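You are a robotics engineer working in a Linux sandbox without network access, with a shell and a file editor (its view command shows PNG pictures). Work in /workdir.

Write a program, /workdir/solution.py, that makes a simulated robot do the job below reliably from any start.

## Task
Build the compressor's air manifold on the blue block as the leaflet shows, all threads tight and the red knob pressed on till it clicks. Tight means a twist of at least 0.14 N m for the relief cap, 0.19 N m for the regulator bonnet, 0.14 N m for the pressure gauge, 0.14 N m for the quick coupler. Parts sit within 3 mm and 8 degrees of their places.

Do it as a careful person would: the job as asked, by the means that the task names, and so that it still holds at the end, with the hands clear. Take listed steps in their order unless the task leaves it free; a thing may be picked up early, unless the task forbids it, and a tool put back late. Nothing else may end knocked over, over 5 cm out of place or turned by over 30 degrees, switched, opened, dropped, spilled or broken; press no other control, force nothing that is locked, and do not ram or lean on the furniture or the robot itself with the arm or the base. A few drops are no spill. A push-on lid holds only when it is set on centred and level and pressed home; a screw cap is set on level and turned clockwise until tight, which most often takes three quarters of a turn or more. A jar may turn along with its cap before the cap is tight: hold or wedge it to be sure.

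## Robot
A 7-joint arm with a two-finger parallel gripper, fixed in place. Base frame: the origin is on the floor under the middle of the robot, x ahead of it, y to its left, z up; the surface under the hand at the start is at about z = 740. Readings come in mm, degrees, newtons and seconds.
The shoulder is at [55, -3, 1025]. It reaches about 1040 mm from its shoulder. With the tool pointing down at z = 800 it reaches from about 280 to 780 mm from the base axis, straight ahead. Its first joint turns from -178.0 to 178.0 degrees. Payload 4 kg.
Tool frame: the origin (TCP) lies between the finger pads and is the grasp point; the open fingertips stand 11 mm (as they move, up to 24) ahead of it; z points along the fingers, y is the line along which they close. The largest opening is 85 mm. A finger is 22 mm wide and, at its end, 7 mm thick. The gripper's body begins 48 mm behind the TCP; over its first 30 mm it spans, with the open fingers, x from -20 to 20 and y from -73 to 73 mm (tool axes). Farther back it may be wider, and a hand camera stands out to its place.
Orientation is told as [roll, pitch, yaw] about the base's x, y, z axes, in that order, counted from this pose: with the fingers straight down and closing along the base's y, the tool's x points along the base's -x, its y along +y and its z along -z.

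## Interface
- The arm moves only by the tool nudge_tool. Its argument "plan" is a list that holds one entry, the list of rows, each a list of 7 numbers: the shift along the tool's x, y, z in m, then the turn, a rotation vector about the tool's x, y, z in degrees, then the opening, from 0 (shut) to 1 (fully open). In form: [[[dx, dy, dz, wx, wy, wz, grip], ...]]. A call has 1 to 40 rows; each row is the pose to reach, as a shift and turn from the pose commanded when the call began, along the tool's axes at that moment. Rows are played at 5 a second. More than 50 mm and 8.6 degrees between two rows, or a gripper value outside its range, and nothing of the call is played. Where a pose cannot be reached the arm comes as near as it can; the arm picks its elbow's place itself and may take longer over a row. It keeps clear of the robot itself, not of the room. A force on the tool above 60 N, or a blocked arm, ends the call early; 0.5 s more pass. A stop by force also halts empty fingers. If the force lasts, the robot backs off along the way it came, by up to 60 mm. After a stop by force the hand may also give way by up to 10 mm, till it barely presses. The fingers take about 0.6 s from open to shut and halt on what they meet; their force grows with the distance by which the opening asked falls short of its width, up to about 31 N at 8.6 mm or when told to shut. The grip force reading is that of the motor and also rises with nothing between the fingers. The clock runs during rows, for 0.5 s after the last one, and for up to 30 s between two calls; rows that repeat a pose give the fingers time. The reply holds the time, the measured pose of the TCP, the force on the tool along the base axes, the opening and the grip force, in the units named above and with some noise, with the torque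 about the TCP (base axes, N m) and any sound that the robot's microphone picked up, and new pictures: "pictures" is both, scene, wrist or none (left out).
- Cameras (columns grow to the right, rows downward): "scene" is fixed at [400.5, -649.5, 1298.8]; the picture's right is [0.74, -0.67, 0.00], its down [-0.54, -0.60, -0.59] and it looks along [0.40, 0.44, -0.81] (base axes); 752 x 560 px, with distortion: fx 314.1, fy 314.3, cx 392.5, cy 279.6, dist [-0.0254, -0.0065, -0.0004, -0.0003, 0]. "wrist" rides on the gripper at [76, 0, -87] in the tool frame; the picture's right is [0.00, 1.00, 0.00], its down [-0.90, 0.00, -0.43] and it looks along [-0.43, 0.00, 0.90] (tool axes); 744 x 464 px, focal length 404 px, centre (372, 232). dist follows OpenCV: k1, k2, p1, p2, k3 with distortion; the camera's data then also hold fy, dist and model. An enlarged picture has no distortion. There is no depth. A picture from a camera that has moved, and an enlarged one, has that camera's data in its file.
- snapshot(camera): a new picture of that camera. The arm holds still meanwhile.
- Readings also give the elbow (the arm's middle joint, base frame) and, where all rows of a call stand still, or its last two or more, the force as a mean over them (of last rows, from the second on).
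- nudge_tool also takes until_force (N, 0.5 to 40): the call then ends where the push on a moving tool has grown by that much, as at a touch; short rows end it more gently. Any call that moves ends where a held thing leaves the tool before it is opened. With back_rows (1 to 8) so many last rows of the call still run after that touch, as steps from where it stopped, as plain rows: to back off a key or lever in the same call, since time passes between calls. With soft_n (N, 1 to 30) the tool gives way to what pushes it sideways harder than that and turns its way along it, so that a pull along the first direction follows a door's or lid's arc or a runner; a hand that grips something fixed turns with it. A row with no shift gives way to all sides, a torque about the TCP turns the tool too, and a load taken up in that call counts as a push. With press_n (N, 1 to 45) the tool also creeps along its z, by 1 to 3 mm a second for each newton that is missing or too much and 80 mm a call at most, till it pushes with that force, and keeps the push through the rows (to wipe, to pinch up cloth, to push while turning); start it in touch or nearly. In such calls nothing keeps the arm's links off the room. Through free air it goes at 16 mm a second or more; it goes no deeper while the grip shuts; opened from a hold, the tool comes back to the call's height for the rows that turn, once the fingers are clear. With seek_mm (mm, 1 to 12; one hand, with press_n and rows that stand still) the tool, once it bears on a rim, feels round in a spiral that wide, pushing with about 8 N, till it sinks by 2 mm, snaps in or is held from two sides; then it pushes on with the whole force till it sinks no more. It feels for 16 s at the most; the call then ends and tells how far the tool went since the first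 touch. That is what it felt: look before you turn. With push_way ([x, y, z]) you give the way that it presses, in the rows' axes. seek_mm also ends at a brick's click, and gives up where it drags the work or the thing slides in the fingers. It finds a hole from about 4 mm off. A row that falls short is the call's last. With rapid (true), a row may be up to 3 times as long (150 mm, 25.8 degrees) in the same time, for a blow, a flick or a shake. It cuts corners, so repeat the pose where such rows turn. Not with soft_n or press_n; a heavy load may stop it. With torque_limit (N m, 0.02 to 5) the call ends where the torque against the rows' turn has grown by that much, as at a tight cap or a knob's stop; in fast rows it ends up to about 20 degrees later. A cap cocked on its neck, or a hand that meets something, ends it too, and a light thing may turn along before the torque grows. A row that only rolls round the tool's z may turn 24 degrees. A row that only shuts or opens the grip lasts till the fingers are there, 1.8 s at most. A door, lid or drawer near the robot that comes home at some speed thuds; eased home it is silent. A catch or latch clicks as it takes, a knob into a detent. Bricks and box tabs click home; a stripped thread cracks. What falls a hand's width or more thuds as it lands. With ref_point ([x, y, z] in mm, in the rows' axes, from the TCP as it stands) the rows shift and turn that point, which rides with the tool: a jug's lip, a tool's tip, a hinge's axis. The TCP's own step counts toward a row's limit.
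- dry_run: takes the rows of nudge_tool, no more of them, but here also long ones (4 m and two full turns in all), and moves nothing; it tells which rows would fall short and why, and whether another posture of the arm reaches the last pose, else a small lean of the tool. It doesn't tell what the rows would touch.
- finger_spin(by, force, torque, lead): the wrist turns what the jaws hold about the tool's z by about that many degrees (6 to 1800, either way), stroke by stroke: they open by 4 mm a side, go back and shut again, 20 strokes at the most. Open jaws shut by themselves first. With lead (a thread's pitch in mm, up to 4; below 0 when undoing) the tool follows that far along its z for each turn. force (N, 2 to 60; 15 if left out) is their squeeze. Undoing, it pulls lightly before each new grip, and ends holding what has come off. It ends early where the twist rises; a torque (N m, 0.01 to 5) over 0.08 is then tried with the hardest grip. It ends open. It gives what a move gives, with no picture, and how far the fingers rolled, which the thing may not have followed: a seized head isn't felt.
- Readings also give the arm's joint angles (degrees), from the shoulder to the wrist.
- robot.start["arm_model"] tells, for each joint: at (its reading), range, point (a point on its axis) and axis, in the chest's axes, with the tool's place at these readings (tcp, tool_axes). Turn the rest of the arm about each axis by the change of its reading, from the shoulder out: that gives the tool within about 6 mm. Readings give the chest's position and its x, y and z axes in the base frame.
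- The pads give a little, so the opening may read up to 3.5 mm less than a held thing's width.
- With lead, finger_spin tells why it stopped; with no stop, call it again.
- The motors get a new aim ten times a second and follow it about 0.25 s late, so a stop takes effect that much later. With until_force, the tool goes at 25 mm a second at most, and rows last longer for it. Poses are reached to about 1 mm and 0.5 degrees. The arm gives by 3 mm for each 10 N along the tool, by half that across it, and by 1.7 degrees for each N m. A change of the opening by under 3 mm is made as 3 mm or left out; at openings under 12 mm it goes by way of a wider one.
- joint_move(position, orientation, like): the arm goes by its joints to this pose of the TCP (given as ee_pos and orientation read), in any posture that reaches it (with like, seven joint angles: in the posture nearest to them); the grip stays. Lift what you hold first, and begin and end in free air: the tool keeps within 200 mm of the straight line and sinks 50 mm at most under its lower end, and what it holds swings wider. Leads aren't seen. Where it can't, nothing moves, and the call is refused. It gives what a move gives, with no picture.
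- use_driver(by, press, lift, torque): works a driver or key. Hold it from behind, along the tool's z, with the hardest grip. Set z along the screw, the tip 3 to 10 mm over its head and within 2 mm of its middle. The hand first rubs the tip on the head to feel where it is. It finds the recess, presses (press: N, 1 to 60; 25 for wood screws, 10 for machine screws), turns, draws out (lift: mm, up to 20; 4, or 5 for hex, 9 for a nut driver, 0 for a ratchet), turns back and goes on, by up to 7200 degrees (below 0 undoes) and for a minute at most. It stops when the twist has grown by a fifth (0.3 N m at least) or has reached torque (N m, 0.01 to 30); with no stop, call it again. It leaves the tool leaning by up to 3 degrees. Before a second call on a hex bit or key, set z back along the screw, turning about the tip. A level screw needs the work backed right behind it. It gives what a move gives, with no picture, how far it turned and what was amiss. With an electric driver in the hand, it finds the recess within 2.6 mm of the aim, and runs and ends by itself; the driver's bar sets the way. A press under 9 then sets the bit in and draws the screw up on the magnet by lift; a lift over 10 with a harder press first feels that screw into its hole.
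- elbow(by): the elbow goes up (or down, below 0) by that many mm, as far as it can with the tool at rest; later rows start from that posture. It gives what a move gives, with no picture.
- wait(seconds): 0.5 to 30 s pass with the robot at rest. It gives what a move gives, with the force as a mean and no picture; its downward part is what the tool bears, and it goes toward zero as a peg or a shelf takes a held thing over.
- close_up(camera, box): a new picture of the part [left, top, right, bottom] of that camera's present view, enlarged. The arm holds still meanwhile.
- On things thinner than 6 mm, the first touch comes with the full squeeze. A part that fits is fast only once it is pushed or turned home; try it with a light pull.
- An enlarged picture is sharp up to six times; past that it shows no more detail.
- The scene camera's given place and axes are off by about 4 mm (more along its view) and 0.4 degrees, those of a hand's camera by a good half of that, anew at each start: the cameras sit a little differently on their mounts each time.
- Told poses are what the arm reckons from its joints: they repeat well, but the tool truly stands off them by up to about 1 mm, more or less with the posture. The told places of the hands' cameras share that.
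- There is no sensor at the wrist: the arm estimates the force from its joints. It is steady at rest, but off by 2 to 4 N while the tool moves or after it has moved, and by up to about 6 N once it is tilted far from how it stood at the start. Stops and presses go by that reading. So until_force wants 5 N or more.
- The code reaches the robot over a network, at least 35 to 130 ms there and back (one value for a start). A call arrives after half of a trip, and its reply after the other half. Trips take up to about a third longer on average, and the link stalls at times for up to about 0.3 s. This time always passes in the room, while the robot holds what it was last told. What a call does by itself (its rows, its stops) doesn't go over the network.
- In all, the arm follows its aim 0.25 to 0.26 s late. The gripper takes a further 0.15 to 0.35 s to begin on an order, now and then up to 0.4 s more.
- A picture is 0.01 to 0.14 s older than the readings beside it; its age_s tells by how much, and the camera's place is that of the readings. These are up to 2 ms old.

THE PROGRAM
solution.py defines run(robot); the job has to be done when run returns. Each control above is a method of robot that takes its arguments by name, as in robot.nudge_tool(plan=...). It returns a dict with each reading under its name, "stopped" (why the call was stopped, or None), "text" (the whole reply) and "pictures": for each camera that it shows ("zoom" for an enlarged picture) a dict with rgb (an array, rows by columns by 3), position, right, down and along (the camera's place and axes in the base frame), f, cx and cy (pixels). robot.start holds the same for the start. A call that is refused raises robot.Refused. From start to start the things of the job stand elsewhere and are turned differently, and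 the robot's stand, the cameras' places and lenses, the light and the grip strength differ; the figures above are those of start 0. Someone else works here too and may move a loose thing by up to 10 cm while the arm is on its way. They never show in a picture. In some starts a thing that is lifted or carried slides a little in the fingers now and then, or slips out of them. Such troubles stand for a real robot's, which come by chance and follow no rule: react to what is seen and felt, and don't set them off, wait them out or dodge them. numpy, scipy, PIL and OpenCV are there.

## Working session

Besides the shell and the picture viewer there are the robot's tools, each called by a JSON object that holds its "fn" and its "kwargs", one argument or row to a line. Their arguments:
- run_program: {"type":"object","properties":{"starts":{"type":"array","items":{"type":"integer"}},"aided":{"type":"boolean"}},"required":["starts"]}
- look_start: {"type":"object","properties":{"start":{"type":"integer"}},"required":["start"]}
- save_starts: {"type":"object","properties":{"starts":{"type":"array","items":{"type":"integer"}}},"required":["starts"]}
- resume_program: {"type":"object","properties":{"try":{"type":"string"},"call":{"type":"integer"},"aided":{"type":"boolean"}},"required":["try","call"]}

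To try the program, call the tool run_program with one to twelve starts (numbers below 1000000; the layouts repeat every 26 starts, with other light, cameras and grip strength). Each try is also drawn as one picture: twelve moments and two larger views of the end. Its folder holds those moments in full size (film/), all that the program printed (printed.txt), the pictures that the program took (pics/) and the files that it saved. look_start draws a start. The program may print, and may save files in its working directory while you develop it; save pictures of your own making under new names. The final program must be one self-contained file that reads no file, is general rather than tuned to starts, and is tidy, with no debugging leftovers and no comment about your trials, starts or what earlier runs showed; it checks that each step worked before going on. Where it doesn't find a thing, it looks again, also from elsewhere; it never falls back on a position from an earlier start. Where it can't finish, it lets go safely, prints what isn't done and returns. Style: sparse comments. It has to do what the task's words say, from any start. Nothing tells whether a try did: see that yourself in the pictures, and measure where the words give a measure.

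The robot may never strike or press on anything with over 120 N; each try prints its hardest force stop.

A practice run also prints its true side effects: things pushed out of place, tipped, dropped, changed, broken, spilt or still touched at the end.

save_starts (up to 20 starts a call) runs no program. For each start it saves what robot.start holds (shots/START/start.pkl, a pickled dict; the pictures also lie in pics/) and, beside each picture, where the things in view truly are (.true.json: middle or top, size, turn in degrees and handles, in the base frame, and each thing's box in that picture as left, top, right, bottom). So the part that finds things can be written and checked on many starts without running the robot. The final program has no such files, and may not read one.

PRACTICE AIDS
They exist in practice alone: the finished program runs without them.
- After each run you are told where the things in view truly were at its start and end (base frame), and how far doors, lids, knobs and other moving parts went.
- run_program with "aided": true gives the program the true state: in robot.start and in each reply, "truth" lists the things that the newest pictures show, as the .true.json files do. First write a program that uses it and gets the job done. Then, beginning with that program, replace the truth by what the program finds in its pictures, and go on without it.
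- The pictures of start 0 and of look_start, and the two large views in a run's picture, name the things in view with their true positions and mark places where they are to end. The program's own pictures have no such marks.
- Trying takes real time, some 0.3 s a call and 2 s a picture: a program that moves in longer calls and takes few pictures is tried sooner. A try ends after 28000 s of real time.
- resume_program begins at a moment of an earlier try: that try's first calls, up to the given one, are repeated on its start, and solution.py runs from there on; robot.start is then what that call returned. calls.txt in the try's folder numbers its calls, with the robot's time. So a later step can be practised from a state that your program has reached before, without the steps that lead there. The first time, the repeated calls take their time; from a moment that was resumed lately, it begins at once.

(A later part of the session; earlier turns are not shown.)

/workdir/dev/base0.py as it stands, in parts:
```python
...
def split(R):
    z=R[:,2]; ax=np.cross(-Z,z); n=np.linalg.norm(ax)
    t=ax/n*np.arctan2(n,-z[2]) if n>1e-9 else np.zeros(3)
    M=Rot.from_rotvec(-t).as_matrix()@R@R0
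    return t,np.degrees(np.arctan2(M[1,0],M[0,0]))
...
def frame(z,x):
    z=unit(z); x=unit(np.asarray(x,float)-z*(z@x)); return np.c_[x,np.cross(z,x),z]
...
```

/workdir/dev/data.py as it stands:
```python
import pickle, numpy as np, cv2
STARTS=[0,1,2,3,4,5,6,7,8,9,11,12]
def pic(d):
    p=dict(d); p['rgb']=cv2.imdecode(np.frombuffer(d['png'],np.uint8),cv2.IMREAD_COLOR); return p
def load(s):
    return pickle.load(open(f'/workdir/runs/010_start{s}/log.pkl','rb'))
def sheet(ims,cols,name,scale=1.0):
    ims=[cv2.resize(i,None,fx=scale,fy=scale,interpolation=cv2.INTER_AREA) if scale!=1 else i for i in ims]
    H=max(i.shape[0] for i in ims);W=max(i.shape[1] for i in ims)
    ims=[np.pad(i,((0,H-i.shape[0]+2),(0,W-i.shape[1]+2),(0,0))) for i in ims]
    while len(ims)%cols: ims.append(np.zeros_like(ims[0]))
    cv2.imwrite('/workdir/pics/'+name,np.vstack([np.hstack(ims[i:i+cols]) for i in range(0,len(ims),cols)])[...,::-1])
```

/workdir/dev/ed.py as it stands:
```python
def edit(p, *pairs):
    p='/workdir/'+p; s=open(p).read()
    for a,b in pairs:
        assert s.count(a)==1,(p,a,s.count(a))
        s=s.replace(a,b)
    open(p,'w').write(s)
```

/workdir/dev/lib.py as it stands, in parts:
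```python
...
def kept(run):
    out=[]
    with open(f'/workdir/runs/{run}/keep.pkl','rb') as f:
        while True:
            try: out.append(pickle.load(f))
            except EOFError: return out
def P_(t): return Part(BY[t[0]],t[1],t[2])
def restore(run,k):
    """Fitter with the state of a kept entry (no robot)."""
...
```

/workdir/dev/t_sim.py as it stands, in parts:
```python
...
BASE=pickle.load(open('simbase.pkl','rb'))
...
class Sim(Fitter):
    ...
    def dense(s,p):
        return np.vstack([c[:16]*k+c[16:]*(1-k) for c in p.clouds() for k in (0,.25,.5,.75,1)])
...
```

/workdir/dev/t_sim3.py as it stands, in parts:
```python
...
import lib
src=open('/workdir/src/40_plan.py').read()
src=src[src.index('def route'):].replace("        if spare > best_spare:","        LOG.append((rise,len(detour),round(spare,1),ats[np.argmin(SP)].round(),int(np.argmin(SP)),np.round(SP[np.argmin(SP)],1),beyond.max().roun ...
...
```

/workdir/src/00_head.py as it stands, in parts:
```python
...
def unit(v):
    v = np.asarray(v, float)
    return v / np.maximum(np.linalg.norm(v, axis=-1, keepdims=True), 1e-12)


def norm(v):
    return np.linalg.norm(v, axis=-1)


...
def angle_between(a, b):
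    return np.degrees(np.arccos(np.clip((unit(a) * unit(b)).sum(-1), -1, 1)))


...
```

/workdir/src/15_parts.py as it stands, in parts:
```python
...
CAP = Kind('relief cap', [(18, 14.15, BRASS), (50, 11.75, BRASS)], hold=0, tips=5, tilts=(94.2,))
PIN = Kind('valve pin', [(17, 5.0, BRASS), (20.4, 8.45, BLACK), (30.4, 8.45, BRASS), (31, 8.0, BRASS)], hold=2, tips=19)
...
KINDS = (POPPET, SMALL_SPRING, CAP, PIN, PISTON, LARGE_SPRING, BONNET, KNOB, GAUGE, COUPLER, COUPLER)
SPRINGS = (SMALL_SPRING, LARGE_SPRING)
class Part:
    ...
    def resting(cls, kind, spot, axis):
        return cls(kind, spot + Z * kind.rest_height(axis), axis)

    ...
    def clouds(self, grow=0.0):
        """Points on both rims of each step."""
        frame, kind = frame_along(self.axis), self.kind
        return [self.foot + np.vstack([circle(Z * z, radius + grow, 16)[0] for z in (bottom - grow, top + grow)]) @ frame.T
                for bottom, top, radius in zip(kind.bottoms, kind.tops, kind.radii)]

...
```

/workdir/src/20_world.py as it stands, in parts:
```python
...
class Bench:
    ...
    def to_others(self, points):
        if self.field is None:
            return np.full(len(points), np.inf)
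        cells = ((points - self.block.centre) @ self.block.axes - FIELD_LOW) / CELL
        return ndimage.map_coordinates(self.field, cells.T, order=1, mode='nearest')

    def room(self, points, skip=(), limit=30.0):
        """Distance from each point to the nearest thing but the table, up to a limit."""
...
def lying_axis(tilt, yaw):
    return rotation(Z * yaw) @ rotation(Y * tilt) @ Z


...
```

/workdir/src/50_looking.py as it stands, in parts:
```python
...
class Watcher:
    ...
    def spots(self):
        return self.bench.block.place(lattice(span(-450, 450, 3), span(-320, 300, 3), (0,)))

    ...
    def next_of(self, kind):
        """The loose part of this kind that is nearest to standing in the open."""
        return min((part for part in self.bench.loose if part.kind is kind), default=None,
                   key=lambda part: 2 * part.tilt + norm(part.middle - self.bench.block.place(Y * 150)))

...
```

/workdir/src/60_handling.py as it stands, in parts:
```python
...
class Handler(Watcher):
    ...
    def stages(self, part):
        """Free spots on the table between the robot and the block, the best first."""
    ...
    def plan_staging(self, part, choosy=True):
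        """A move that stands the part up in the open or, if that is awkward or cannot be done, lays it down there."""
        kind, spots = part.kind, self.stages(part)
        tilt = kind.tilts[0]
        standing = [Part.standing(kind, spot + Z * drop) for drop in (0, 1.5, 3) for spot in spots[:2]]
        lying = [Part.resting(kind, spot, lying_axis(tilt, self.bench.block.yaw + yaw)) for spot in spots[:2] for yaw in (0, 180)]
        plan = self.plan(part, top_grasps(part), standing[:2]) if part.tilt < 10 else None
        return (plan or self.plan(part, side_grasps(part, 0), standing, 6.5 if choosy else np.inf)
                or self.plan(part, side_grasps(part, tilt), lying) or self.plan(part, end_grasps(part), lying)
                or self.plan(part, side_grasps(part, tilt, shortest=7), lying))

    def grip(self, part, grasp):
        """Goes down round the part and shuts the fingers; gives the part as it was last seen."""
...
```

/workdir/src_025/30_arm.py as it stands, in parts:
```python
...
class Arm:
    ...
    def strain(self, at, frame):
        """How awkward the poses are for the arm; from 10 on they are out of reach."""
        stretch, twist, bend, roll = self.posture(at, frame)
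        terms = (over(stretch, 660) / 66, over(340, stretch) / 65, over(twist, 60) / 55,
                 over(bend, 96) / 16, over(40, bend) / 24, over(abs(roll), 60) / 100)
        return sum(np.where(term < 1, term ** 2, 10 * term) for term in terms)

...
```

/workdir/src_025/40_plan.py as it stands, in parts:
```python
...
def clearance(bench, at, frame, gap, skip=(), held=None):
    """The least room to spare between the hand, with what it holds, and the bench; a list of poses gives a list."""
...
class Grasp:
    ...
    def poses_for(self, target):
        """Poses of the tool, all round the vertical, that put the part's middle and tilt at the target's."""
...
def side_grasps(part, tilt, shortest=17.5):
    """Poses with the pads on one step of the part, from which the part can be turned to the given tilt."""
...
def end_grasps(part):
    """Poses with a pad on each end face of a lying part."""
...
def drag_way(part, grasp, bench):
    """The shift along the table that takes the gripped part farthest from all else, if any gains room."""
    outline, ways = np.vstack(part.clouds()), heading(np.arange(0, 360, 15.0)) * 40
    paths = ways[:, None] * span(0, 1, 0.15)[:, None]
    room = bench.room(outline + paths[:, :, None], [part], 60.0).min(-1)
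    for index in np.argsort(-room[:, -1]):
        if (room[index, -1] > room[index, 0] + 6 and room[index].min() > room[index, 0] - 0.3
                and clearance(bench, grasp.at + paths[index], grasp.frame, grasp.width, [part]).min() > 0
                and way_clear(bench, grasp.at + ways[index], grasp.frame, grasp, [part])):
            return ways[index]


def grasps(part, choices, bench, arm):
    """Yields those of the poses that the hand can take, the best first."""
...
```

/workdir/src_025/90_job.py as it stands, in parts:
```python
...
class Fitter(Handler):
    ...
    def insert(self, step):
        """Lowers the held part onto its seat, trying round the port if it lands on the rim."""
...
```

```bash
cd /workdir && cat src/90_job.py; cat dev/trace.py dev/inject.py; cat dev/t_pin.py; cat dev/t_sim.py
```

```text
# ---------------------------------------------------------------- the job

class Step:
    """A part and its port. Heights are of the part's foot over the block: mouth where it may first touch,
    seat where the hand lowers it to, home where it ends. tight is the twist that a thread needs."""

    def __init__(self, kind, port, mouth, seat, home, turns=0, tight=0.0):
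        self.kind, self.port, self.mouth, self.seat, self.home = kind, port, mouth, seat, home
        self.turns, self.tight = turns, tight
        self.part, self.block, self.turned, self.done = None, None, 0.0, False

    def standing(self, block, height):
        return Part.standing(self.kind, block.port(self.port) + Z * height)

    def seated(self, part, in_hand=False):
        """Whether the part is low enough; one that drops home by its weight has to be there once it is let go."""
        height = self.home if self.kind is PIN and not in_hand else self.seat
        return part is not None and part.foot[2] - self.block.centre[2] < height + (2.7 if self.turns else 3.5)

    def height(self):
        """Where the foot is after the turns so far."""
        return np.interp(self.turned, (0, 360 * self.turns), (self.seat, self.home))


def leaflet_steps():
    return [Step(POPPET, 'relief', 14, 6, 6),
            Step(SMALL_SPRING, 'relief', 32, 23.9, 23.9),
            Step(CAP, 'relief', 48, 9.2, 3.2, turns=4, tight=0.14),
            Step(PIN, 'regulator', 5, -4, -12),
            Step(PISTON, 'regulator', 19, 6.1, 6.1),
            Step(LARGE_SPRING, 'regulator', 38, 28.9, 28.9),
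            Step(BONNET, 'regulator', 61, 9.3, 3.3, turns=3, tight=0.19),
            Step(KNOB, 'regulator', 78.3, 68.5, 66.2),
            Step(GAUGE, 'gauge', 0, -5.1, -9.1, turns=4, tight=0.14),
            Step(COUPLER, 'inner', 0, -4.1, -8.1, turns=4, tight=0.14),
            Step(COUPLER, 'outer', 0, -4.1, -8.1, turns=4, tight=0.14)]


class Fitter(Handler):
    def __init__(self, robot):
        super().__init__(robot)
        self.steps = leaflet_steps()

    def stack(self, step):
        """The steps whose parts stand on this step's port, from the bottom up."""
        return [other for other in self.steps if other.port == step.port and other.part is not None]

    def window(self, step):
        """The widest range of the tool's yaw, up to 240 degrees, in which the hand has room on the port."""
        arm, bench = self.arm, self.bench
        at = grip_point(step.standing(bench.block, step.home if step.turns else step.seat))
        yaws = yaw_of(at - arm.shoulder) + 180 + span(-150, 150, 10)
        ats, frames = np.tile(at, (len(yaws), 1)), np.array([tool_frame(yaw) for yaw in yaws])
        skip = [other.part for other in self.stack(step)] + bench.fittings
        room = np.minimum(*(clearance(bench, ats, frames, step.kind.width + extra, skip) for extra in (0, 8)))
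        for least in (1.0, -1.5):
            runs, count = ndimage.label(room > least)
            free = yaws[runs == np.bincount(runs)[1:].argmax() + 1] if count else []
            if len(free) > (3 if step.turns else 0):
                return max(free[0], free.mean() - 120), min(free[-1], free.mean() + 120)
        raise Trouble(f'there is no room to fit the {step.kind.name}')

    def working_frame(self, step):
        low, high = self.window(step)
        middle = (low + high) / 2
        near = np.clip(middle + wrap(split_lean(self.arm.frame)[1] - middle), max(low, middle - 70), min(high, middle + 70))
        return tool_frame(high if step.turns else near)

    def sight_block(self, step):
        """The block as seen from where the hand is now, which takes out the arm's errors in this posture."""
        arm, bench = self.arm, self.bench
        view = arm.look(bench.block.port(step.port), 70)
        hiders = bench.fitted + bench.loose + ([self.carried()] if self.held is not None else [])
        block, _, agree = fit_block(bench.block, [view], arm.mount, (2, 1.5, 1, 0.7, 0.5), (1, 1, 0.01, 0.01),
                                    hidden=lambda eye, points: np.any([part.hides(eye, points, -0.7) for part in hiders], 0))
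        self.note('sight', view=view, block=block, agree=agree)
        step.block = block if agree > 0.3 else bench.block

    def clear_round(self, step):
        """Moves away the parts that the hand could no longer take once this step's part stands on its port."""
        bench, kind = self.bench, step.kind
        post = Part.standing(Kind('post', list(zip(kind.tops + 5, kind.radii + 4, kind.colours))), bench.block.port(step.port) + Z * step.home)
        for _ in range(8):
            bench.fitted.append(post)
            near = [part for part in bench.loose if norm((part.middle - post.middle)[:2]) < 130]
            own = self.next_of(kind)
            hemmed = next((part for part in near if part is not own and not self.plan_staging(part)), None)
            bench.fitted.pop()
            if hemmed is None:
                return
            self.note('hemmed', name=hemmed.kind.name)
            hemmed = self.inspect(hemmed)
            if hemmed is not None:
                self.stage(hemmed)

    def fetch(self, step):
        """Takes the step's part from above, once it stands upright with room round it."""
        for count in range(6):
            part = self.find(step.kind)
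            grasp = next(grasps(part, top_grasps(part), self.bench, self.arm), None) if part.tilt < 10 else None
            if grasp:
                return self.pick(part, grasp)
            self.stage(part, choosy=count == 0)
        raise Trouble(f'the {step.kind.name} will not stand upright')

    def lower(self, at):
        """Goes down to this place, or as far as a firm push takes the held part."""
        arm = self.arm
        for _ in range(6):
            if not arm.move(arm.aim * [1, 1, 0] + Z * at[2], step=1.5, rest=1, until_force=6):
                return
            self.check_hold()
            touch = arm.at[2]
            arm.move(arm.aim - Z * 7, step=1.5, rest=2)
            sunk = touch - arm.at[2]
            arm.move(arm.aim * [1, 1, 0] + Z * (arm.at[2] - 0.5), rest=1)
            if sunk < 2 or arm.at[2] < at[2] + 0.5:
                return

    def insert(self, step):
        """Lowers the held part onto its seat, trying round the port if it lands on the rim."""
        arm, frame = self.arm, self.working_frame(step)
        at, frame = self.pose_for(step.standing(self.bench.block, step.mouth + 18), frame)
        self.go(at, frame)
        arm.settle(at, frame)
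        self.sight_block(step)
        height, skip = step.mouth, [other.part for other in self.stack(step)]
        for shift in [np.zeros(3)] + [heading(yaw) * radius for radius in (1.1, 2.1) for yaw in (0, 180, 90, 270)]:
            self.look_at_held()
            at, frame = self.pose_for(step.standing(step.block, step.seat), frame)
            if angle_between(frame[:, 2], -Z) > 12:
                break
            above = at + shift + Z * (height - step.seat + 4)
            arm.move(above, frame, step=3, until_force=8)
            arm.settle(above, frame)
            self.lower(at - Z * np.clip(clearance(self.bench, at, frame, step.kind.width + 8, skip), 0, 7))
            self.check_hold()
            self.note('insert', step=step, at=at, shift=shift)
            if step.seated(self.carried(), in_hand=True):
                step.part, self.held = step.standing(self.bench.block, step.home), None
                return self.bench.fitted.append(step.part)
            height = self.carried().foot[2] - step.block.centre[2]
            arm.move(arm.aim + Z * 5, step=2.5, rest=1)
        raise Trouble(f'the {step.kind.name} will not go in')

    def take_hold(self, step):
        """Grips a part that already stands on its thread."""
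        arm, frame = self.arm, self.working_frame(step)
        rise = Z * (step.kind.length - step.kind.tips + 15)
        self.go(grip_point(step.standing(self.bench.block, step.seat)) + rise, frame)
        self.sight_block(step)
        at = grip_point(step.standing(step.block, step.height()))
        arm.grip(step.kind.width + 8)
        arm.settle(at + rise, frame)
        if arm.move(at, step=4, rest=1, until_force=8):
            raise Trouble(f'the fingers met something at the {step.kind.name}')
        arm.grip(0)

    def regrip(self, step, yaw, back):
        """Opens, goes back to the yaw at the height that the thread has come to, and grips again; gives the idle twist."""
        arm, opening = self.arm, step.kind.width + 8
        at = grip_point(step.standing(step.block, step.height()))
        arm.play([(arm.aim * [1, 1, 0] + Z * arm.at[2], arm.aim_frame)] * 3, [arm.opening, opening, opening])
        idle = arm.twist
        poses = [(at, arm.aim_frame)] + [(at, frame) for _, frame in arm.roll(-back - 3)] + [(at, tool_frame(yaw))] * 3
        if arm.play(poses, [opening] * (len(poses) - 1) + [0]) or abs(arm.gap - step.kind.width + 0.5) > 3:
            raise Trouble(f'the grip on the {step.kind.name} is wrong')
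        return idle

    def tighten(self, step, idle):
        """Turns on by small steps; whether the twist came well over what the thread needs."""
        arm, most = self.arm, 0.0
        for _ in range(15):
            arm.play(arm.roll(2))
            most = max(most, arm.twist - idle)
            self.note('twist', twist=arm.twist - idle)
            if most > step.tight + 0.35:
                break
        return most > step.tight + 0.08

    def screw(self, step):
        """Turns the gripped part clockwise, stroke by stroke, until it is tight."""
        arm, (low, high) = self.arm, self.window(step)
        middle, full = (low + high) / 2, 360 * step.turns
        idle, stops = [], 0

        def yaw():
            return middle + wrap(split_lean(arm.aim_frame)[1] - middle)

        if angle_between(arm.frame[:, 2], -Z) > 2 or norm((arm.at - step.block.port(step.port))[:2]) > 2:
            self.regrip(step, high, high - yaw())
        for _ in range(int((full + 360) / (high - low)) + 10):
            start, pressed = yaw(), arm.aim - Z * 2
            stopped = arm.play([(pressed, arm.aim_frame)] + [(pressed, frame) for _, frame in arm.roll(start - low)], torque_limit=0.3)
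            step.turned += start - yaw()
            stops = stops + 1 if stopped and start - yaw() < 60 else int(bool(stopped))
            self.note('stroke', step=step, stopped=stopped)
            idle.append(self.regrip(step, high, high - yaw()))
            if stops >= (2 if step.turned > full - 90 else 6) or step.turned > full + 120:
                if self.tighten(step, np.median(idle)):
                    return
        raise Trouble(f'the {step.kind.name} does not get tight')

    def press(self, step):
        """Presses the knob with the shut fingertips till it clicks."""
        arm, frame = self.arm, self.working_frame(step)
        top = step.standing(step.block, step.seat).at(step.kind.length) + Z * tip_ahead(0)
        self.go(top + Z * 20, frame)
        arm.grip(0)
        for force in (30, 40):
            arm.move(top + Z * 8, step=8)
            arm.move(top - Z * 22, step=1.5, until_force=force) or arm.move(top - Z * 32, step=1.5, until_force=8)
            self.note('press', step=step, top=top)
            arm.move(top + Z * 25, step=6)
            if arm.clicked:
                return arm.grip(step.kind.width + 8)
        raise Trouble('the knob does not click')

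    def seen_on_port(self, step):
        """The part as it stands on its port, seen from here; None if it is not there."""
        part = step.standing(step.block, step.home)
        view = self.arm.look(part.middle, part.reach + 15)
        colours = [view.colours(self.bench.shade)]
        rim = step.block.centre[2] + min(step.mouth, PORTS[step.port][1]) + 0.5
        fits = [fit_part(part.moved(Z * rise), [view], (2, 1.5, 1, 0.7, 0.5), (0.5, 0.5, 3, 2, 2, 0.1),
                         hidden=lambda eye, points: points[:, 2] < rim) for rise in (0, 3, 6, 9)]
        scores = np.array([agree + judge(seen, NO_SHIFT, [view], colours)[0][0] for seen, agree in fits])
        self.note('on_port', step=step, view=view, fits=fits, scores=scores)
        return fits[np.argmax(scores - [0, 0.1, 0.25, 0.25])][0] if scores.max() > 0.75 else None

    def audit(self, step):
        """Looks at the step's port and takes up again those steps whose parts do not sit on it."""
        bench = self.bench
        for top in reversed(self.stack(step)):
            if top.done and top.turns:
                return
            eye, seen = None, None
            for _ in range(2):
                at, frame = self.viewpoint(top.part, eye, (200, 270))
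                self.look_from((at, frame))
                eye, seen = at + frame @ CAMERA_AT, self.seen_on_port(top) or seen
                if top.seated(seen):
                    return
            bench.fitted.remove(top.part)
            self.last_seen[top.kind] = top.part.middle
            top.part, top.turned, top.done = None, 0.0, False
            if seen is not None:
                return bench.loose.append(seen)

    def fit(self, step):
        if step.part is None:
            self.clear_round(step)
            self.fetch(step)
            self.arm.clicked = False
            self.insert(step)
        elif step.turns:
            self.take_hold(step)
        if step.turns:
            self.screw(step)
        self.release(step.kind.width + 8, max(HOVER, step.kind.length - step.kind.tips + 8))
        if step.kind is KNOB:
            self.press(step)
        elif not step.turns and not step.seated(self.seen_on_port(step)):
            raise Trouble(f'the {step.kind.name} does not sit on its port')
        step.done = True

    def pending(self):
        return [step for step in self.steps if not step.done]

    def build(self):
        troubles, shaken = dict.fromkeys(self.steps, 0), None
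        while self.pending():
            try:
                if shaken is not None:
                    self.free_hand()
                    self.audit(shaken)
                step, shaken = self.pending()[0], None
                self.note('step', step=step)
                self.fit(step)
            except (Trouble, self.robot.Refused) as trouble:
                self.note('trouble', trouble=trouble)
                troubles[step] += 1
                shaken = step
                if troubles[step] > 7:
                    raise

    def withdraw(self):
        arm, block = self.arm, self.bench.block
        home = block.place([0, 170, 200])
        self.go(home, tool_frame(yaw_of(home - arm.shoulder) + 180))


def run(robot):
    fitter = Fitter(robot)
    for stage in (fitter.survey, fitter.build, fitter.free_hand, fitter.withdraw):
        try:
            stage()
        except (Trouble, robot.Refused) as trouble:
            print(f'Trouble: {trouble}.')
            if fitter.bench is None:
                break
    if fitter.pending():
        print('Not done:', ', '.join(step.kind.name for step in fitter.pending()))


import pickle, time, traceback
_T=dict(f=None,n=0,robot=None,truth={},call=0)
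def log(*a):
    if _T['f'] is None: _T['f']=open('log.txt','w')
    with np.printoptions(precision=2,suppress=True,linewidth=200):
        print('%6.1f #%d'%(_T.get('t',0),_T['call']),*[round(float(x),2) if isinstance(x,(float,np.floating)) else x for x in a],file=_T['f'],flush=True)
def pack(v,**k):
    return dict(png=cv2.imencode('.jpg',v.rgb,[1,95,cv2.IMWRITE_JPEG_SAMPLING_FACTOR,cv2.IMWRITE_JPEG_SAMPLING_FACTOR_444])[1].tobytes(),position=v.told_at,right=v.told_axes[:,0],down=v.told_axes[:,1],along=v.told_axes[:,2],f=v.f,cx=v.cx,cy=v.cy,gap=getattr(v,'gap',None),**k)
def pp(p): return None if p is None else (p.kind.name,p.middle,p.axis)
def state(w,field=False):
    a,b=w.arm,w.bench
    d=dict(at=a.at,frame=a.frame,aim=a.aim,aim_frame=a.aim_frame,gap=a.gap,opening=a.opening,mount=a.mount,joints=a.joints,shoulder=a.shoulder,lens=a.lens,held=pp(w.held))
    if b: d.update(block=(b.block.centre,b.block.yaw),shade=b.shade,loose=[pp(p) for p in b.loose],fitted=[pp(p) for p in b.fitted],leaflet=None if b.leaflet is None else b.leaflet.corners)
    if b and field: d.update(field=None if b.field is None else b.field.astype(np.float16))
    return d
def keep(tag,w,field=False,**k):
    with open('keep.pkl','ab') as f: pickle.dump(dict(tag=tag,t=_T.get('t',0),call=_T['call'],state=state(w,field),truth=_T['truth'],**k),f)
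class Spy:
    def __init__(self,robot): self._r=robot; self.start=robot.start; self.Refused=robot.Refused; self.calls=0
    def __getattr__(self,n):
        f=getattr(self._r,n)
        def g(**k):
            r=f(**k); self.calls+=1; _T['t']=r.get('t',_T.get('t',0)); _T['call']=self.calls; _T['reply']=r
            if r.get('truth') is not None: _T['truth']=r['truth']
            lines=[l for l in r['text'].split('\n') if any(w in l for w in ('sound','short','heard','click','thud'))]
            st=r.get('stopped') or ''
            if lines or (st and 'as much as was asked' not in st and 'torque grew' not in st): log('   !',n,st[:110],' / '.join(lines)[:160])
            return r
        return g
def true_of(part):
    c=[t for t in _T['truth'] if t['name']==part.kind.name]
    if not c: return ''
    t=min(c,key=lambda t:norm(t['centre']-part.middle))
    return 'tb %s tilt %s/%.0f'%((np.array(t['centre'])-part.middle).round(1),t['tilt'],part.tilt)
_vinit=View.__init__
def vinit(self,picture,mount=np.zeros(6),gap=None): _vinit(self,picture,mount,gap); self.gap=gap
View.__init__=vinit
def wrap_method(cls,name,after):
    f=getattr(cls,name)
    def g(self,*a,**k):
        r=f(self,*a,**k); after(self,r,*a,**k); return r
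    setattr(cls,name,g)
def _inspect(self,r,part):
    log('inspect',part.kind.name,*(('LOST',) if r is None else (true_of(r),'moved',(r.middle-part.middle).round(1))))
wrap_method(Watcher,'inspect',_inspect)
wrap_method(Watcher,'search',lambda self,r,kind:log('SEARCH',kind.name,[k.name for k in self.missing()]))
_recognise=recognise
def recognise(part,bench,views):
    r=_recognise(part,bench,views); log('  recognise',part.kind.name,r[1],r[2]); keep('recognise',_T['w'],views=[pack(v) for v in views],part=pp(part),found=pp(r[0])); return r
_stock=Watcher.take_stock
def stock(self,views,sure=None):
    before=list(self.bench.loose); _stock(self,views,sure)
    gone=[p for p in before if not any(p is q for q in self.bench.loose)]; new=[p for p in self.bench.loose if not any(p is q for q in before)]
    if gone or new or self.missing():
        log('  STOCK gone',[p.kind.name for p in gone],'new',[(p.kind.name,true_of(p)) for p in new],'missing',[k.name for k in self.missing()]); keep('stock',self,views=[pack(v) for v in views],before=[pp(p) for p in before])
Watcher.take_stock=stock
def _pick(self,r,part,g):
    log('pick',part.kind.name,'cost',g.cost,'lean',round(angle_between(g.frame[:,2],-Z)),'slant',round(angle_between(g.held.axis,-Z)),'w',g.width,'gap',self.arm.gap,'grip',_T['reply']['grasp_force'],'J',self.arm.joints.round())
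wrap_method(Handler,'pick',_pick)
_map=Bench.map_others
def map_others(self,things):
    _map(self,things)
    if len(things)>1: keep('survey',_T['w'],True,views=[pack(v) for v in self.views])
    else: log('REMAP',things[0].kind.name)
Bench.map_others=map_others
wrap_method(Watcher,'survey',lambda self,r:log('survey',self.bench.block.centre,self.bench.block.yaw,self.arm.mount,len(self.bench.loose),'leaflet',self.bench.leaflet is not None))
def note(self,tag,**k):
    arm=self.arm
    if tag=='hover':
        log('  hover share',k['share'],'agree',k['agree'],k['seen'].middle-k['part'].middle,true_of(k['seen'])); keep(tag,self,view=pack(k['view']),part=pp(k['part']),seen=pp(k['seen']))
    elif tag=='held':
        p=k['part']; log('  held','SLID' if norm(k['seen'].middle-p.middle)>1.5 or angle_between(k['seen'].axis,p.axis)>1 else '',k['shift'],'tip',angle_between(k['tipped'].axis,p.axis),np.array(k['scores']),true_of(p),'gap',arm.gap)
        keep(tag,self,view=pack(k['view']),part=pp(p),steady=pp(k['seen']))
    elif tag=='step': log('=====',k['step'].kind.name)
    elif tag=='sight':
        log('  sight',k['block'].centre-self.bench.block.centre,k['agree']); keep(tag,self,view=pack(k['view']),block=k['block'].centre)
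    elif tag=='insert':
        log('insert',k['step'].kind.name,'shift',k['shift'][:2],'off',arm.at-k['at'],'foot',self.carried().foot[2]-k['step'].block.centre[2]-k['step'].seat,arm.force); keep(tag,self,at=k['at'])
    elif tag=='stroke': log('  stroke',round(k['step'].turned),arm.at-arm.aim,arm.twist,'STOP' if k['stopped'] else '')
    elif tag=='twist': log('  twist',k['twist'])
    elif tag=='press': log('press',arm.at-k['top'],arm.force,arm.clicked)
    elif tag=='on_port':
        s=k['step']; log('on_port',s.kind.name,np.array([(f.foot[2]-s.block.centre[2]-s.home,a,c) for (f,a),c in zip(k['fits'],k['scores'])]).ravel(),[(t['foot_top_z'],t['tilt']) for t in _T['truth'] if t['name']==s.kind.name and norm((t['centre']-s.block.port(s.port))[:2])<20])
        keep(tag,self,view=pack(k['view']),step=(s.kind.name,s.port,s.home),block=s.block.centre)
    elif tag=='trouble': log('TROUBLE',k['trouble']); keep(tag,self)
    else: log(tag,k)
Handler.note=note
_finit=Fitter.__init__
def finit(self,robot): _finit(self,robot); _T['w']=self
Fitter.__init__=finit
_run=run
def run(robot):
    t0=time.process_time()
    try: _run(Spy(robot))
    except Exception: log('CRASH',traceback.format_exc()[-700:]); keep('crash',_T['w']); print('CRASH')
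    log('end cpu',time.process_time()-t0)

_follow=Arm.follow
_I=dict(rng=None,seen=set())
def follow(self,poses,step=48.0,**o):
    w=_T['w']
    if _I['rng'] is None: _I['rng']=np.random.default_rng(int(abs(w.robot.start['pictures']['scene']['position'][0])*1000))
    rng=_I['rng']
    if w.held is not None and len(poses)>4 and not o and w.held.kind not in _I['seen']:
        kind=w.held.kind
        if rng.random()<(1 if kind in SPRINGS else 0.35):
            _I['seen'].add(kind)
            n=int(rng.integers(2,len(poses)*0.75+1))
            _follow(self,poses[:n],step); c=w.carried().middle
            self.grip(min(85,self.gap+12)); self.play([(self.aim,self.aim_frame)]*4,[0]*4)
            log('DROP',kind.name,((c-w.bench.block.centre)@w.bench.block.axes).round(),'gap',self.gap)
            return 'dropped'
    return _follow(self,poses,step,**o)
Arm.follow=follow
import sys; sys.path.insert(0,'/workdir/dev')
from lib import *
run='026_start0'
for call in (368,417):
    k=[x for x in kept(run) if x['tag']=='recognise' and x['call']==call][0]
    w=restore(run,k); b,arm=w.bench,w.arm
    old=w.next_of(PIN); part=P_(k['found']); b.loose=[p for p in b.loose if p is not old]+[part]
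    print(call,part.middle,part.axis,(part.middle-b.block.centre)@b.block.axes,'room',b.room(part.core,[part],100).min(),'others',b.to_others(part.core).min(),'leaflet',b.leaflet.distance(part.core).min())
    for name,ch in (('side90',side_grasps(part,90)),('short',side_grasps(part,90,7)),('side180',side_grasps(part,180)),('pinch',pinches(part))):
        G=list(islice(grasps(part,ch,b,arm),40)); n=sum(len(c[0]) for c in ch)
        print(' ',name,n,'cost<10',sum(((c[3]+np.maximum(arm.strain(c[0],c[1]),arm.strain(c[0]+Z*55,c[1])))<10).sum() for c in ch),len(G),[(round(g.cost,1),round(angle_between(g.frame[:,2],-Z))) for g in G[:4]])
"""Planner-level run of the whole job on made-up layouts (no pictures, no physics)."""
from lib import *
import lib,time,os,traceback
RUNS=[os.path.basename(d) for pat in ('019','023') for d in sorted(glob.glob(f'/workdir/runs/{pat}_start*'))]
if not os.path.exists('simbase.pkl'):
    pickle.dump([(r,[k for k in kept(r) if k['tag']=='survey'][0]['state']) for r in RUNS],open('simbase.pkl','wb'))
BASE=pickle.load(open('simbase.pkl','rb'))
EMP={}
for r,S in BASE:
    B=Block(*S['block'])
    for n,m,a in S['loose']: EMP.setdefault(n,[]).append(((m-B.centre)@B.axes,a))
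class FakeArm(Arm):
    def __init__(s,S):
        for n in ('at','frame','aim','aim_frame','gap','opening','mount','joints','shoulder','lens'): setattr(s,n,S[n])
        s.failed=[]; s.clicked=True; s.twist=0; s.block_at=0; s.worst=0
    def play(s,poses,openings=None,**k):
        s.at,s.frame=poses[-1][0].copy(),poses[-1][1]; s.sync()
        if openings: s.opening=openings[-1]
        s.gap=max(s.opening,s.block_at)
        st,tw,bend,roll=s.posture(s.at,s.frame); s.joints=np.array([0,0,0,90,0,bend,roll])
        if st>736 or bend>121: s.worst+=1
    def look(s,*a): return None
class Sim(Fitter):
    def __init__(s,S,rng):
        s.arm=FakeArm(S); b=s.bench=Bench.__new__(Bench); b.set_block(Block(*S['block'])); b.fitted=[]; b.loose=[]
        b.leaflet=None if S['leaflet'] is None else Solid(S['leaflet']); b.field=None if S['field'] is None else S['field'].astype(float)
        s.held=None; s.mistakes=[]; s.last_seen={}; s.steps=leaflet_steps(); s.events=[]; s.rng=rng
        s.robot=type('R',(),dict(Refused=type('Refused',(Exception,),{})))
        for kind in KINDS:
            for _ in range(300):
                m,a=EMP[kind.name][rng.integers(len(EMP[kind.name]))]
                tilt=angle_between(a,Z); racked=kind in (SMALL_SPRING,LARGE_SPRING)
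                spot=b.block.place(m*[1,1,0]+rng.normal(0,1,3)*([10,2,0] if racked else [35,35,0]))*[1,1,0]
                tilt=0 if tilt<10 else min(kind.tilts,key=lambda t:abs(t-tilt))
                p=Part.resting(kind,spot+Z*(b.table+24*racked),lying_axis(tilt,rng.uniform(0,360)))
                if racked: ok=all(o.distance(np.vstack(p.clouds())).min()>0.5 for o in b.loose)
                else:
                    room=b.room(s.dense(p)).min(); ok=room>0.3 and (room<12 or rng.random()<TIGHT) and norm(p.middle[:2])<900
                if ok: break
            b.loose.append(p)
    def dense(s,p):
        return np.vstack([c[:16]*k+c[16:]*(1-k) for c in p.clouds() for k in (0,.25,.5,.75,1)])
    def note(s,tag,**k):
        if tag=='trouble': s.events.append('T:'+str(k['trouble']))
        if tag=='drag': s.events.append('drag '+s.dragged)
    def lift_elbow(s,*a): pass
    def unwind(s,at): pass
    def inspect(s,part):
        s.look_from(s.viewpoint(part)); return part
    def grip(s,part,grasp):
        s.go(grasp.at+Z*grasp.hover,grasp.frame); s.arm.block_at=grasp.width-.5; s.arm.play([(grasp.at,grasp.frame)],[0]); s.dragged=part.kind.name
        s.events.append('grip'); s.costs.append((round(grasp.cost,1),part.kind.name)); return part
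    def look_at_held(s): pass
    def release(s,*a): s.arm.block_at=0; Fitter.release(s,*a)
    def sight_block(s,step): step.block=s.bench.block
    def lower(s,at): s.arm.move(at)
    def screw(s,step): s.window(step)
    def press(s,step): pass
    def seen_on_port(s,step): return step.standing(step.block,step.home)
TIGHT=float(os.environ.get('TIGHT',0.3))
if __name__=='__main__':
  for seed in map(int,sys.argv[1:]):
    rng=np.random.default_rng(seed); r,S=BASE[rng.integers(len(BASE))]
    w=Sim(S,rng); w.costs=[]; t0=time.time(); res='ok'
    try: w.build(); w.withdraw()
    except Trouble as t: res='FAIL '+str(t)
    except Exception: res='CRASH '+traceback.format_exc()[-600:]
    ev=[e for e in w.events if e!='grip']
    print(seed,r,res,'grips',w.events.count('grip'),'maxcost',max(w.costs,default=0),'reach',w.arm.worst,{e:ev.count(e) for e in ev},'%.0fs'%(time.time()-t0),flush=True)
```

```bash
cd /workdir && cp -r src src_026 && cat > dev/t_pin2.py <<'EOF'
import sys; sys.path.insert(0,'/workdir/dev')
from lib import *
run='026_start0'
for call in (368,417):
    k=[x for x in kept(run) if x['tag']=='recognise' and x['call']==call][0]
    w=restore(run,k); b,arm=w.bench,w.arm
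    old=w.next_of(PIN); part=P_(k['found']); b.loose=[p for p in b.loose if p is not old]+[part]
    print(call,part.middle,part.axis,(part.middle-b.block.centre)@b.block.axes)
    for it in range(4):
        plan=w.plan_staging(part,it==0)
        if not plan: print('  none'); break
        g,t,f=plan
        print('  cost',round(g.cost,1),'lean',round(angle_between(g.frame[:,2],-Z)),'->',round(angle_between(f[:,2],-Z)),'target tilt',round(t.tilt),'foot',(np.vstack(t.clouds())[:,2].min()-b.table).round(1),'w',g.width)
        b.loose=[p for p in b.loose if p is not part]; part=Part.resting(PIN,t.middle*[1,1,0]+Z*b.table,t.axis); b.loose.append(part)
        if part.tilt<10: break
EOF
python3 - <<'EOF'
import sys; sys.path.insert(0,'/workdir/dev')
from ed import edit
edit('src/60_handling.py',
('''        """A move that stands the part up in the open or, if that is awkward or cannot be done, lays it down there."""
''','''        """A move that stands the part up in the open, or else lays it down there, or else brings it there on its head."""
'''),
('''        lying = [Part.resting(kind, spot, lying_axis(tilt, self.bench.block.yaw + yaw)) for spot in spots[:2] for yaw in (0, 180)]
''','''        lying = [Part.resting(kind, spot, lying_axis(tilt, self.bench.block.yaw + yaw)) for spot in spots[:2] for yaw in (0, 180)]
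        inverted = [Part.resting(kind, spot, -Z) for spot in spots[:2] if part.tilt > 170 and norm(spot - part.middle) > 40]
'''),
('''                or self.plan(part, side_grasps(part, tilt, shortest=7), lying))
''','''                or self.plan(part, side_grasps(part, tilt, shortest=7), lying)
                or inverted and self.plan(part, side_grasps(part, 180), inverted))
'''))
EOF
cd dev && python3 t_pin2.py
```

```text
368 [851.06218699 201.64021477 756.4109487 ] [ 5.86826547e-06  2.46105813e-05 -1.00000000e+00] [ 333.03964372 -247.58589249  -20.49687117]
  cost 5.4 lean 30 -> 30 target tilt 180 foot 0.0 w 16.9
  none
417 [879.32680822 231.56163693 756.41017969] [ 3.67779969e-05  9.01024854e-05 -9.99999995e-01] [ 362.92779616 -275.88569216  -20.49764018]
  cost 5.7 lean 30 -> 30 target tilt 180 foot 0.0 w 16.9
  none
```

```bash
cd /workdir && python3 - <<'EOF'
import sys; sys.path.insert(0,'/workdir/dev')
from ed import edit
edit('src/60_handling.py',
('''        lying = [Part.resting(kind, spot, lying_axis(tilt, self.bench.block.yaw + yaw)) for spot in spots[:2] for yaw in (0, 180)]
''','''        lying = [Part.resting(kind, spot + Z * drop, lying_axis(tilt, self.bench.block.yaw + yaw))
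                 for drop in (0, 3) for spot in spots[:2] for yaw in (0, 180)]
'''))
EOF
cd dev && python3 t_pin2.py
```

```text
368 [851.06218699 201.64021477 756.4109487 ] [ 5.86826547e-06  2.46105813e-05 -1.00000000e+00] [ 333.03964372 -247.58589249  -20.49687117]
  cost 5.4 lean 30 -> 30 target tilt 180 foot 0.0 w 16.9
  none
417 [879.32680822 231.56163693 756.41017969] [ 3.67779969e-05  9.01024854e-05 -9.99999995e-01] [ 362.92779616 -275.88569216  -20.49764018]
  cost 5.7 lean 30 -> 30 target tilt 180 foot 0.0 w 16.9
  none
```

```bash
cd /workdir/dev && cat > t_pin3.py <<'EOF'
import sys; sys.path.insert(0,'/workdir/dev')
from lib import *
run='026_start0'
k=[x for x in kept(run) if x['tag']=='recognise' and x['call']==368][0]
w=restore(run,k); b,arm=w.bench,w.arm
old=w.next_of(PIN); b.loose=[p for p in b.loose if p is not old]
spot=w.stages(None)[0]
part=Part.resting(PIN,spot,-Z); b.loose.append(part)
for name,ch in (('side90',side_grasps(part,90)),('short',side_grasps(part,90,7))):
    G=list(islice(grasps(part,ch,b,arm),200))
    print(name,len(G))
    for g in G[:200:8]:
        res=[]
        for drop in (0,3,6):
            t=Part.resting(PIN,spot+Z*drop,lying_axis(90,b.block.yaw))
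            ats,frames=g.poses_for(t)
            i=np.argmin(frames[:,2,2])
            res.append((round(float(clearance(b,ats[i],frames[i],g.opening,[part])),1),round(float(arm.strain(ats[i],frames[i])),1),round(frames[i,2,2],2)))
        print('  ',round(g.cost,1),'lean',round(angle_between(g.frame[:,2],-Z)),'w',g.width,g.opening,res)
EOF
python3 t_pin3.py
```

```text
side90 168
   6.4 lean 30 w 16.9 28.9 [(-8.8, 0.9, np.float64(-0.5)), (-5.8, 0.9, np.float64(-0.5)), (-2.8, 0.9, np.float64(-0.5))]
   6.5 lean 45 w 16.9 28.9 [(-6.4, 0.9, np.float64(-0.71)), (-3.4, 0.9, np.float64(-0.71)), (-0.4, 0.9, np.float64(-0.71))]
   6.6 lean 30 w 16.9 28.9 [(-8.8, 0.9, np.float64(-0.5)), (-5.8, 0.9, np.float64(-0.5)), (-2.8, 0.9, np.float64(-0.5))]
   6.7 lean 30 w 16.9 28.9 [(-8.8, 0.9, np.float64(-0.5)), (-5.8, 0.9, np.float64(-0.5)), (-2.8, 0.9, np.float64(-0.5))]
   6.8 lean 45 w 16.9 23.9 [(-6.6, 0.9, np.float64(-0.71)), (-3.6, 0.9, np.float64(-0.71)), (-0.6, 0.9, np.float64(-0.71))]
   6.9 lean 30 w 16.9 23.9 [(-9.0, 0.9, np.float64(-0.5)), (-6.0, 0.9, np.float64(-0.5)), (-3.0, 0.9, np.float64(-0.5))]
   7.0 lean 45 w 16.9 23.9 [(-6.6, 0.9, np.float64(-0.71)), (-3.6, 0.9, np.float64(-0.71)), (-0.6, 0.9, np.float64(-0.71))]
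   7.2 lean 30 w 16.9 28.9 [(-34.3, 0.0, np.float64(-0.5)), (-31.3, 0.0, np.float64(-0.5)), (-28.3, 0.0, np.float64(-0.5))]
   7.4 lean 45 w 16.9 28.9 [(-6.4, 0.0, np.float64(-0.71)), (-3.4, 0.0, np.float64(-0.71)), (-0.4, 0.0, np.float64(-0.71))]
   7.4 lean 30 w 16.9 20.9 [(-9.1, 0.9, np.float64(-0.5)), (-6.1, 0.9, np.float64(-0.5)), (-3.1, 0.9, np.float64(-0.5))]
   7.5 lean 30 w 16.9 23.9 [(-34.3, 0.0, np.float64(-0.5)), (-31.3, 0.0, np.float64(-0.5)), (-28.3, 0.0, np.float64(-0.5))]
   7.6 lean 30 w 16.9 20.9 [(-9.1, 0.9, np.float64(-0.5)), (-6.1, 0.9, np.float64(-0.5)), (-3.1, 0.9, np.float64(-0.5))]
   7.6 lean 30 w 16.9 20.9 [(-9.1, 0.9, np.float64(-0.5)), (-6.1, 0.9, np.float64(-0.5)), (-3.1, 0.9, np.float64(-0.5))]
   7.7 lean 30 w 16.9 20.9 [(-9.1, 0.9, np.float64(-0.5)), (-6.1, 0.9, np.float64(-0.5)), (-3.1, 0.9, np.float64(-0.5))]
   7.7 lean 45 w 16.9 23.9 [(-6.6, 0.0, np.float64(-0.71)), (-3.6, 0.0, np.float64(-0.71)), (-0.6, 0.0, np.float64(-0.71))]
   7.8 lean 30 w 16.9 23.9 [(-34.3, 0.0, np.float64(-0.5)), (-31.3, 0.0, np.float64(-0.5)), (-28.3, 0.0, np.float64(-0.5))]
   8.0 lean 30 w 16.9 28.9 [(-34.3, 0.0, np.float64(-0.5)), (-31.3, 0.0, np.float64(-0.5)), (-28.3, 0.0, np.float64(-0.5))]
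   8.2 lean 60 w 16.9 23.9 [(-3.2, 0.0, np.float64(-0.87)), (-0.2, 0.0, np.float64(-0.87)), (2.8, 0.0, np.float64(-0.87))]
   8.3 lean 45 w 16.9 20.9 [(-6.7, 0.0, np.float64(-0.71)), (-3.7, 0.0, np.float64(-0.71)), (-0.7, 0.0, np.float64(-0.71))]
   8.4 lean 30 w 16.9 20.9 [(-34.3, 0.0, np.float64(-0.5)), (-31.3, 0.0, np.float64(-0.5)), (-28.3, 0.0, np.float64(-0.5))]
   8.6 lean 45 w 16.9 20.9 [(-6.7, 0.0, np.float64(-0.71)), (-3.7, 0.0, np.float64(-0.71)), (-0.7, 0.0, np.float64(-0.71))]
short 4
   4.1 lean 45 w 10.0 22.0 [(-4.9, 0.9, np.float64(-0.71)), (-1.9, 0.9, np.float64(-0.71)), (1.1, 0.9, np.float64(-0.71))]
```

```bash
cd /workdir && python3 - <<'EOF'
import sys; sys.path.insert(0,'/workdir/dev')
from ed import edit
edit('src/60_handling.py',
('''                 for drop in (0, 3) for spot in spots[:2] for yaw in (0, 180)]
''','''                 for drop in (0, 3.5, 7) for spot in spots[:2] for yaw in (0, 180)]
'''),
('''or self.plan(part, side_grasps(part, tilt), lying) or self.plan(part, end_grasps(part), lying)''',
 '''or self.plan(part, side_grasps(part, tilt), lying[:4]) or self.plan(part, end_grasps(part), lying[:4])'''))
edit('src/40_plan.py',
('''    """The shift along the table that takes the gripped part farthest from all else, if any gains room."""''',
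 '''    """The shift along the table that takes the gripped part farthest from all else, rather toward the robot, if any gains room."""'''),
('''    for index in np.argsort(-room[:, -1]):
''','''    for index in np.argsort(ways @ unit(part.middle * [1, 1, 0]) / 8 - room[:, -1]):
'''))
EOF
cd dev && python3 t_pin2.py; cat > t_inv.py <<'EOF'
"""Every kind in every resting pose, at random places: how many moves till it stands upright."""
from t_sim import *
for seed in map(int,sys.argv[1:]):
    rng=np.random.default_rng(seed); r,S=BASE[rng.integers(len(BASE))]
    w=Sim(S,rng); w.costs=[]; b=w.bench; out=[]
    for kind in dict.fromkeys(KINDS):
        if kind in SPRINGS: continue
        part=w.next_of(kind); rest=[p for p in b.loose if p is not part]; keep=list(b.loose)
        part=Part.resting(kind,part.middle*[1,1,0]+Z*b.table,-Z); b.loose=rest+[part]
        if b.room(w.dense(part),[part]).min()<0.3: b.loose=keep; continue
        seq=''
        for it in range(5):
            plan=w.plan_staging(part,it==0)
            if not plan: seq+='X'; break
            g,t,f=plan; drop=np.vstack(t.clouds())[:,2].min()-b.table
            part=Part.resting(kind,t.middle*[1,1,0]+Z*b.table,t.axis); b.loose=rest+[part]
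            seq+={0:'U',180:'I'}.get(round(part.tilt),'L')+('%.0f'%drop if drop>1 else '')
            if part.tilt<10: break
        out.append((kind.name.split()[-1],seq)); b.loose=keep
    print(seed,out,flush=True)
EOF
./par.sh t_inv.py 1 2 3 4 5 6 7 8
```

```text
368 [851.06218699 201.64021477 756.4109487 ] [ 5.86826547e-06  2.46105813e-05 -1.00000000e+00] [ 333.03964372 -247.58589249  -20.49687117]
  cost 4.3 lean 45 -> 45 target tilt 90 foot 7.0 w 10.0
  cost 5.8 lean 30 -> 60 target tilt 0 foot 0.0 w 16.9
417 [879.32680822 231.56163693 756.41017969] [ 3.67779969e-05  9.01024854e-05 -9.99999995e-01] [ 362.92779616 -275.88569216  -20.49764018]
  cost 4.3 lean 45 -> 45 target tilt 90 foot 7.0 w 10.0
  cost 5.8 lean 30 -> 60 target tilt 0 foot 0.0 w 16.9
1 [('poppet', 'L7U2'), ('cap', 'LU'), ('pin', 'IX'), ('piston', 'ILU'), ('bonnet', 'X'), ('knob', 'LU'), ('gauge', 'LU'), ('coupler', 'LU')]
2 [('poppet', 'IL7U2'), ('cap', 'LU'), ('pin', 'LU'), ('piston', 'LU'), ('bonnet', 'LU'), ('knob', 'LU'), ('gauge', 'LU'), ('coupler', 'LU')]
3 [('poppet', 'IL7U2'), ('cap', 'LU'), ('pin', 'L7U'), ('piston', 'LU'), ('bonnet', 'X'), ('knob', 'LU'), ('gauge', 'ILU'), ('coupler', 'LU')]
4 [('poppet', 'X'), ('cap', 'LU'), ('pin', 'L4U'), ('piston', 'LU'), ('bonnet', 'X'), ('knob', 'LU'), ('gauge', 'LU'), ('coupler', 'LU')]
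5 [('poppet', 'L7U2'), ('cap', 'LLLLL'), ('pin', 'L4U'), ('piston', 'LU'), ('bonnet', 'X'), ('knob', 'LU'), ('gauge', 'LU'), ('coupler', 'IL4U')]
6 [('poppet', 'IL7U2'), ('cap', 'LU'), ('pin', 'L7U'), ('piston', 'LU'), ('bonnet', 'X'), ('knob', 'LU'), ('gauge', 'LU'), ('coupler', 'LU')]
7 [('poppet', 'IL7U2'), ('cap', 'LU'), ('pin', 'L7U'), ('piston', 'LU'), ('bonnet', 'X'), ('knob', 'LU'), ('gauge', 'LU'), ('coupler', 'LU')]
8 [('poppet', 'L7U2'), ('cap', 'LU'), ('pin', 'L7U'), ('piston', 'LU'), ('bonnet', 'LU'), ('knob', 'LU'), ('gauge', 'LU'), ('coupler', 'LU')]
```

```bash
cd /workdir/dev && cat > t_inv2.py <<'EOF'
from t_sim import *
for seed,kind in ((5,CAP),(1,PIN)):
    rng=np.random.default_rng(seed); r,S=BASE[rng.integers(len(BASE))]
    w=Sim(S,rng); w.costs=[]; b=w.bench; out=[]
    loc=lambda p:((p-b.block.centre)@b.block.axes).round()
    print(r,b.block.centre,b.block.yaw,[(p.kind.name.split()[-1],loc(p.middle)[:2].tolist()) for p in b.loose])
    part=w.next_of(kind); rest=[p for p in b.loose if p is not part]
    part=Part.resting(kind,part.middle*[1,1,0]+Z*b.table,-Z); b.loose=rest+[part]
    for it in range(4):
        print(' stages',[loc(s)[:2].tolist() for s in w.stages(part)],'room',b.room(w.stages(part)+Z*10,[part],100), 'others',b.to_others(w.stages(part)))
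        G=list(islice(grasps(part,side_grasps(part,0),b,w.arm),42))
        print('  grasps',len(G),[(round(g.cost,1),round(angle_between(g.frame[:,2],-Z))) for g in G[:5]])
        plan=w.plan_staging(part,it==0)
        if not plan: print('X'); break
        g,t,f=plan
        part=Part.resting(kind,t.middle*[1,1,0]+Z*b.table,t.axis); b.loose=rest+[part]
        print(' ->',loc(part.middle),part.axis.round(2),part.middle.round())
EOF
python3 t_inv2.py
```

```text
023_start17 [606.22671908 -83.70052973 777.57461209] 89.89134709196104 [('poppet', [58.0, 101.0]), ('spring', [270.0, -107.0]), ('cap', [269.0, -258.0]), ('pin', [-61.0, -118.0]), ('piston', [287.0, -3.0]), ('spring', [113.0, -129.0]), ('bonnet', [-251.0, 4.0]), ('knob', [-125.0, 61.0]), ('gauge', [199.0, -32.0]), ('coupler', [94.0, -60.0]), ('coupler', [-230.0, -178.0])]
 stages [[210.0, 150.0], [210.0, 170.0], [-60.0, 170.0]] room [100. 100. 100.] others [234.09375 234.      377.90625]
  grasps 0 []
 -> [210. 150. -22.] [ 0.    1.   -0.07] [457. 127. 755.]
 stages [[210.0, 150.0], [210.0, 170.0], [-60.0, 170.0]] room [100. 100. 100.] others [234.09375 234.      377.90625]
  grasps 0 []
 -> [210. 150. -22.] [ 0.    1.   -0.07] [457. 127. 755.]
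 stages [[210.0, 150.0], [210.0, 170.0], [-60.0, 170.0]] room [100. 100. 100.] others [234.09375 234.      377.90625]
  grasps 0 []
 -> [210. 150. -22.] [ 0.    1.   -0.07] [457. 127. 755.]
 stages [[210.0, 150.0], [210.0, 170.0], [-60.0, 170.0]] room [100. 100. 100.] others [234.09375 234.      377.90625]
  grasps 0 []
 -> [210. 150. -22.] [ 0.    1.   -0.07] [457. 127. 755.]
019_start9 [603.71011807 -32.4525131  778.01552295] 89.98563573375642 [('poppet', [60.0, 69.0]), ('spring', [272.0, -110.0]), ('cap', [334.0, -77.0]), ('pin', [-57.0, -56.0]), ('piston', [-32.0, 54.0]), ('spring', [111.0, -120.0]), ('bonnet', [-205.0, 222.0]), ('knob', [-78.0, -194.0]), ('gauge', [-347.0, 26.0]), ('coupler', [-272.0, -202.0]), ('coupler', [-376.0, 83.0])]
 stages [[210.0, 150.0], [210.0, 170.0], [180.0, 170.0]] room [100. 100. 100.] others [242.9921875 242.03125   272.       ]
  grasps 0 []
 -> [210. 150. -20.] [-0. -0. -1.] [454. 178. 758.]
 stages [[210.0, 150.0], [210.0, 170.0], [180.0, 170.0]] room [100. 100. 100.] others [242.9921875 242.03125   272.       ]
  grasps 0 []
X
```

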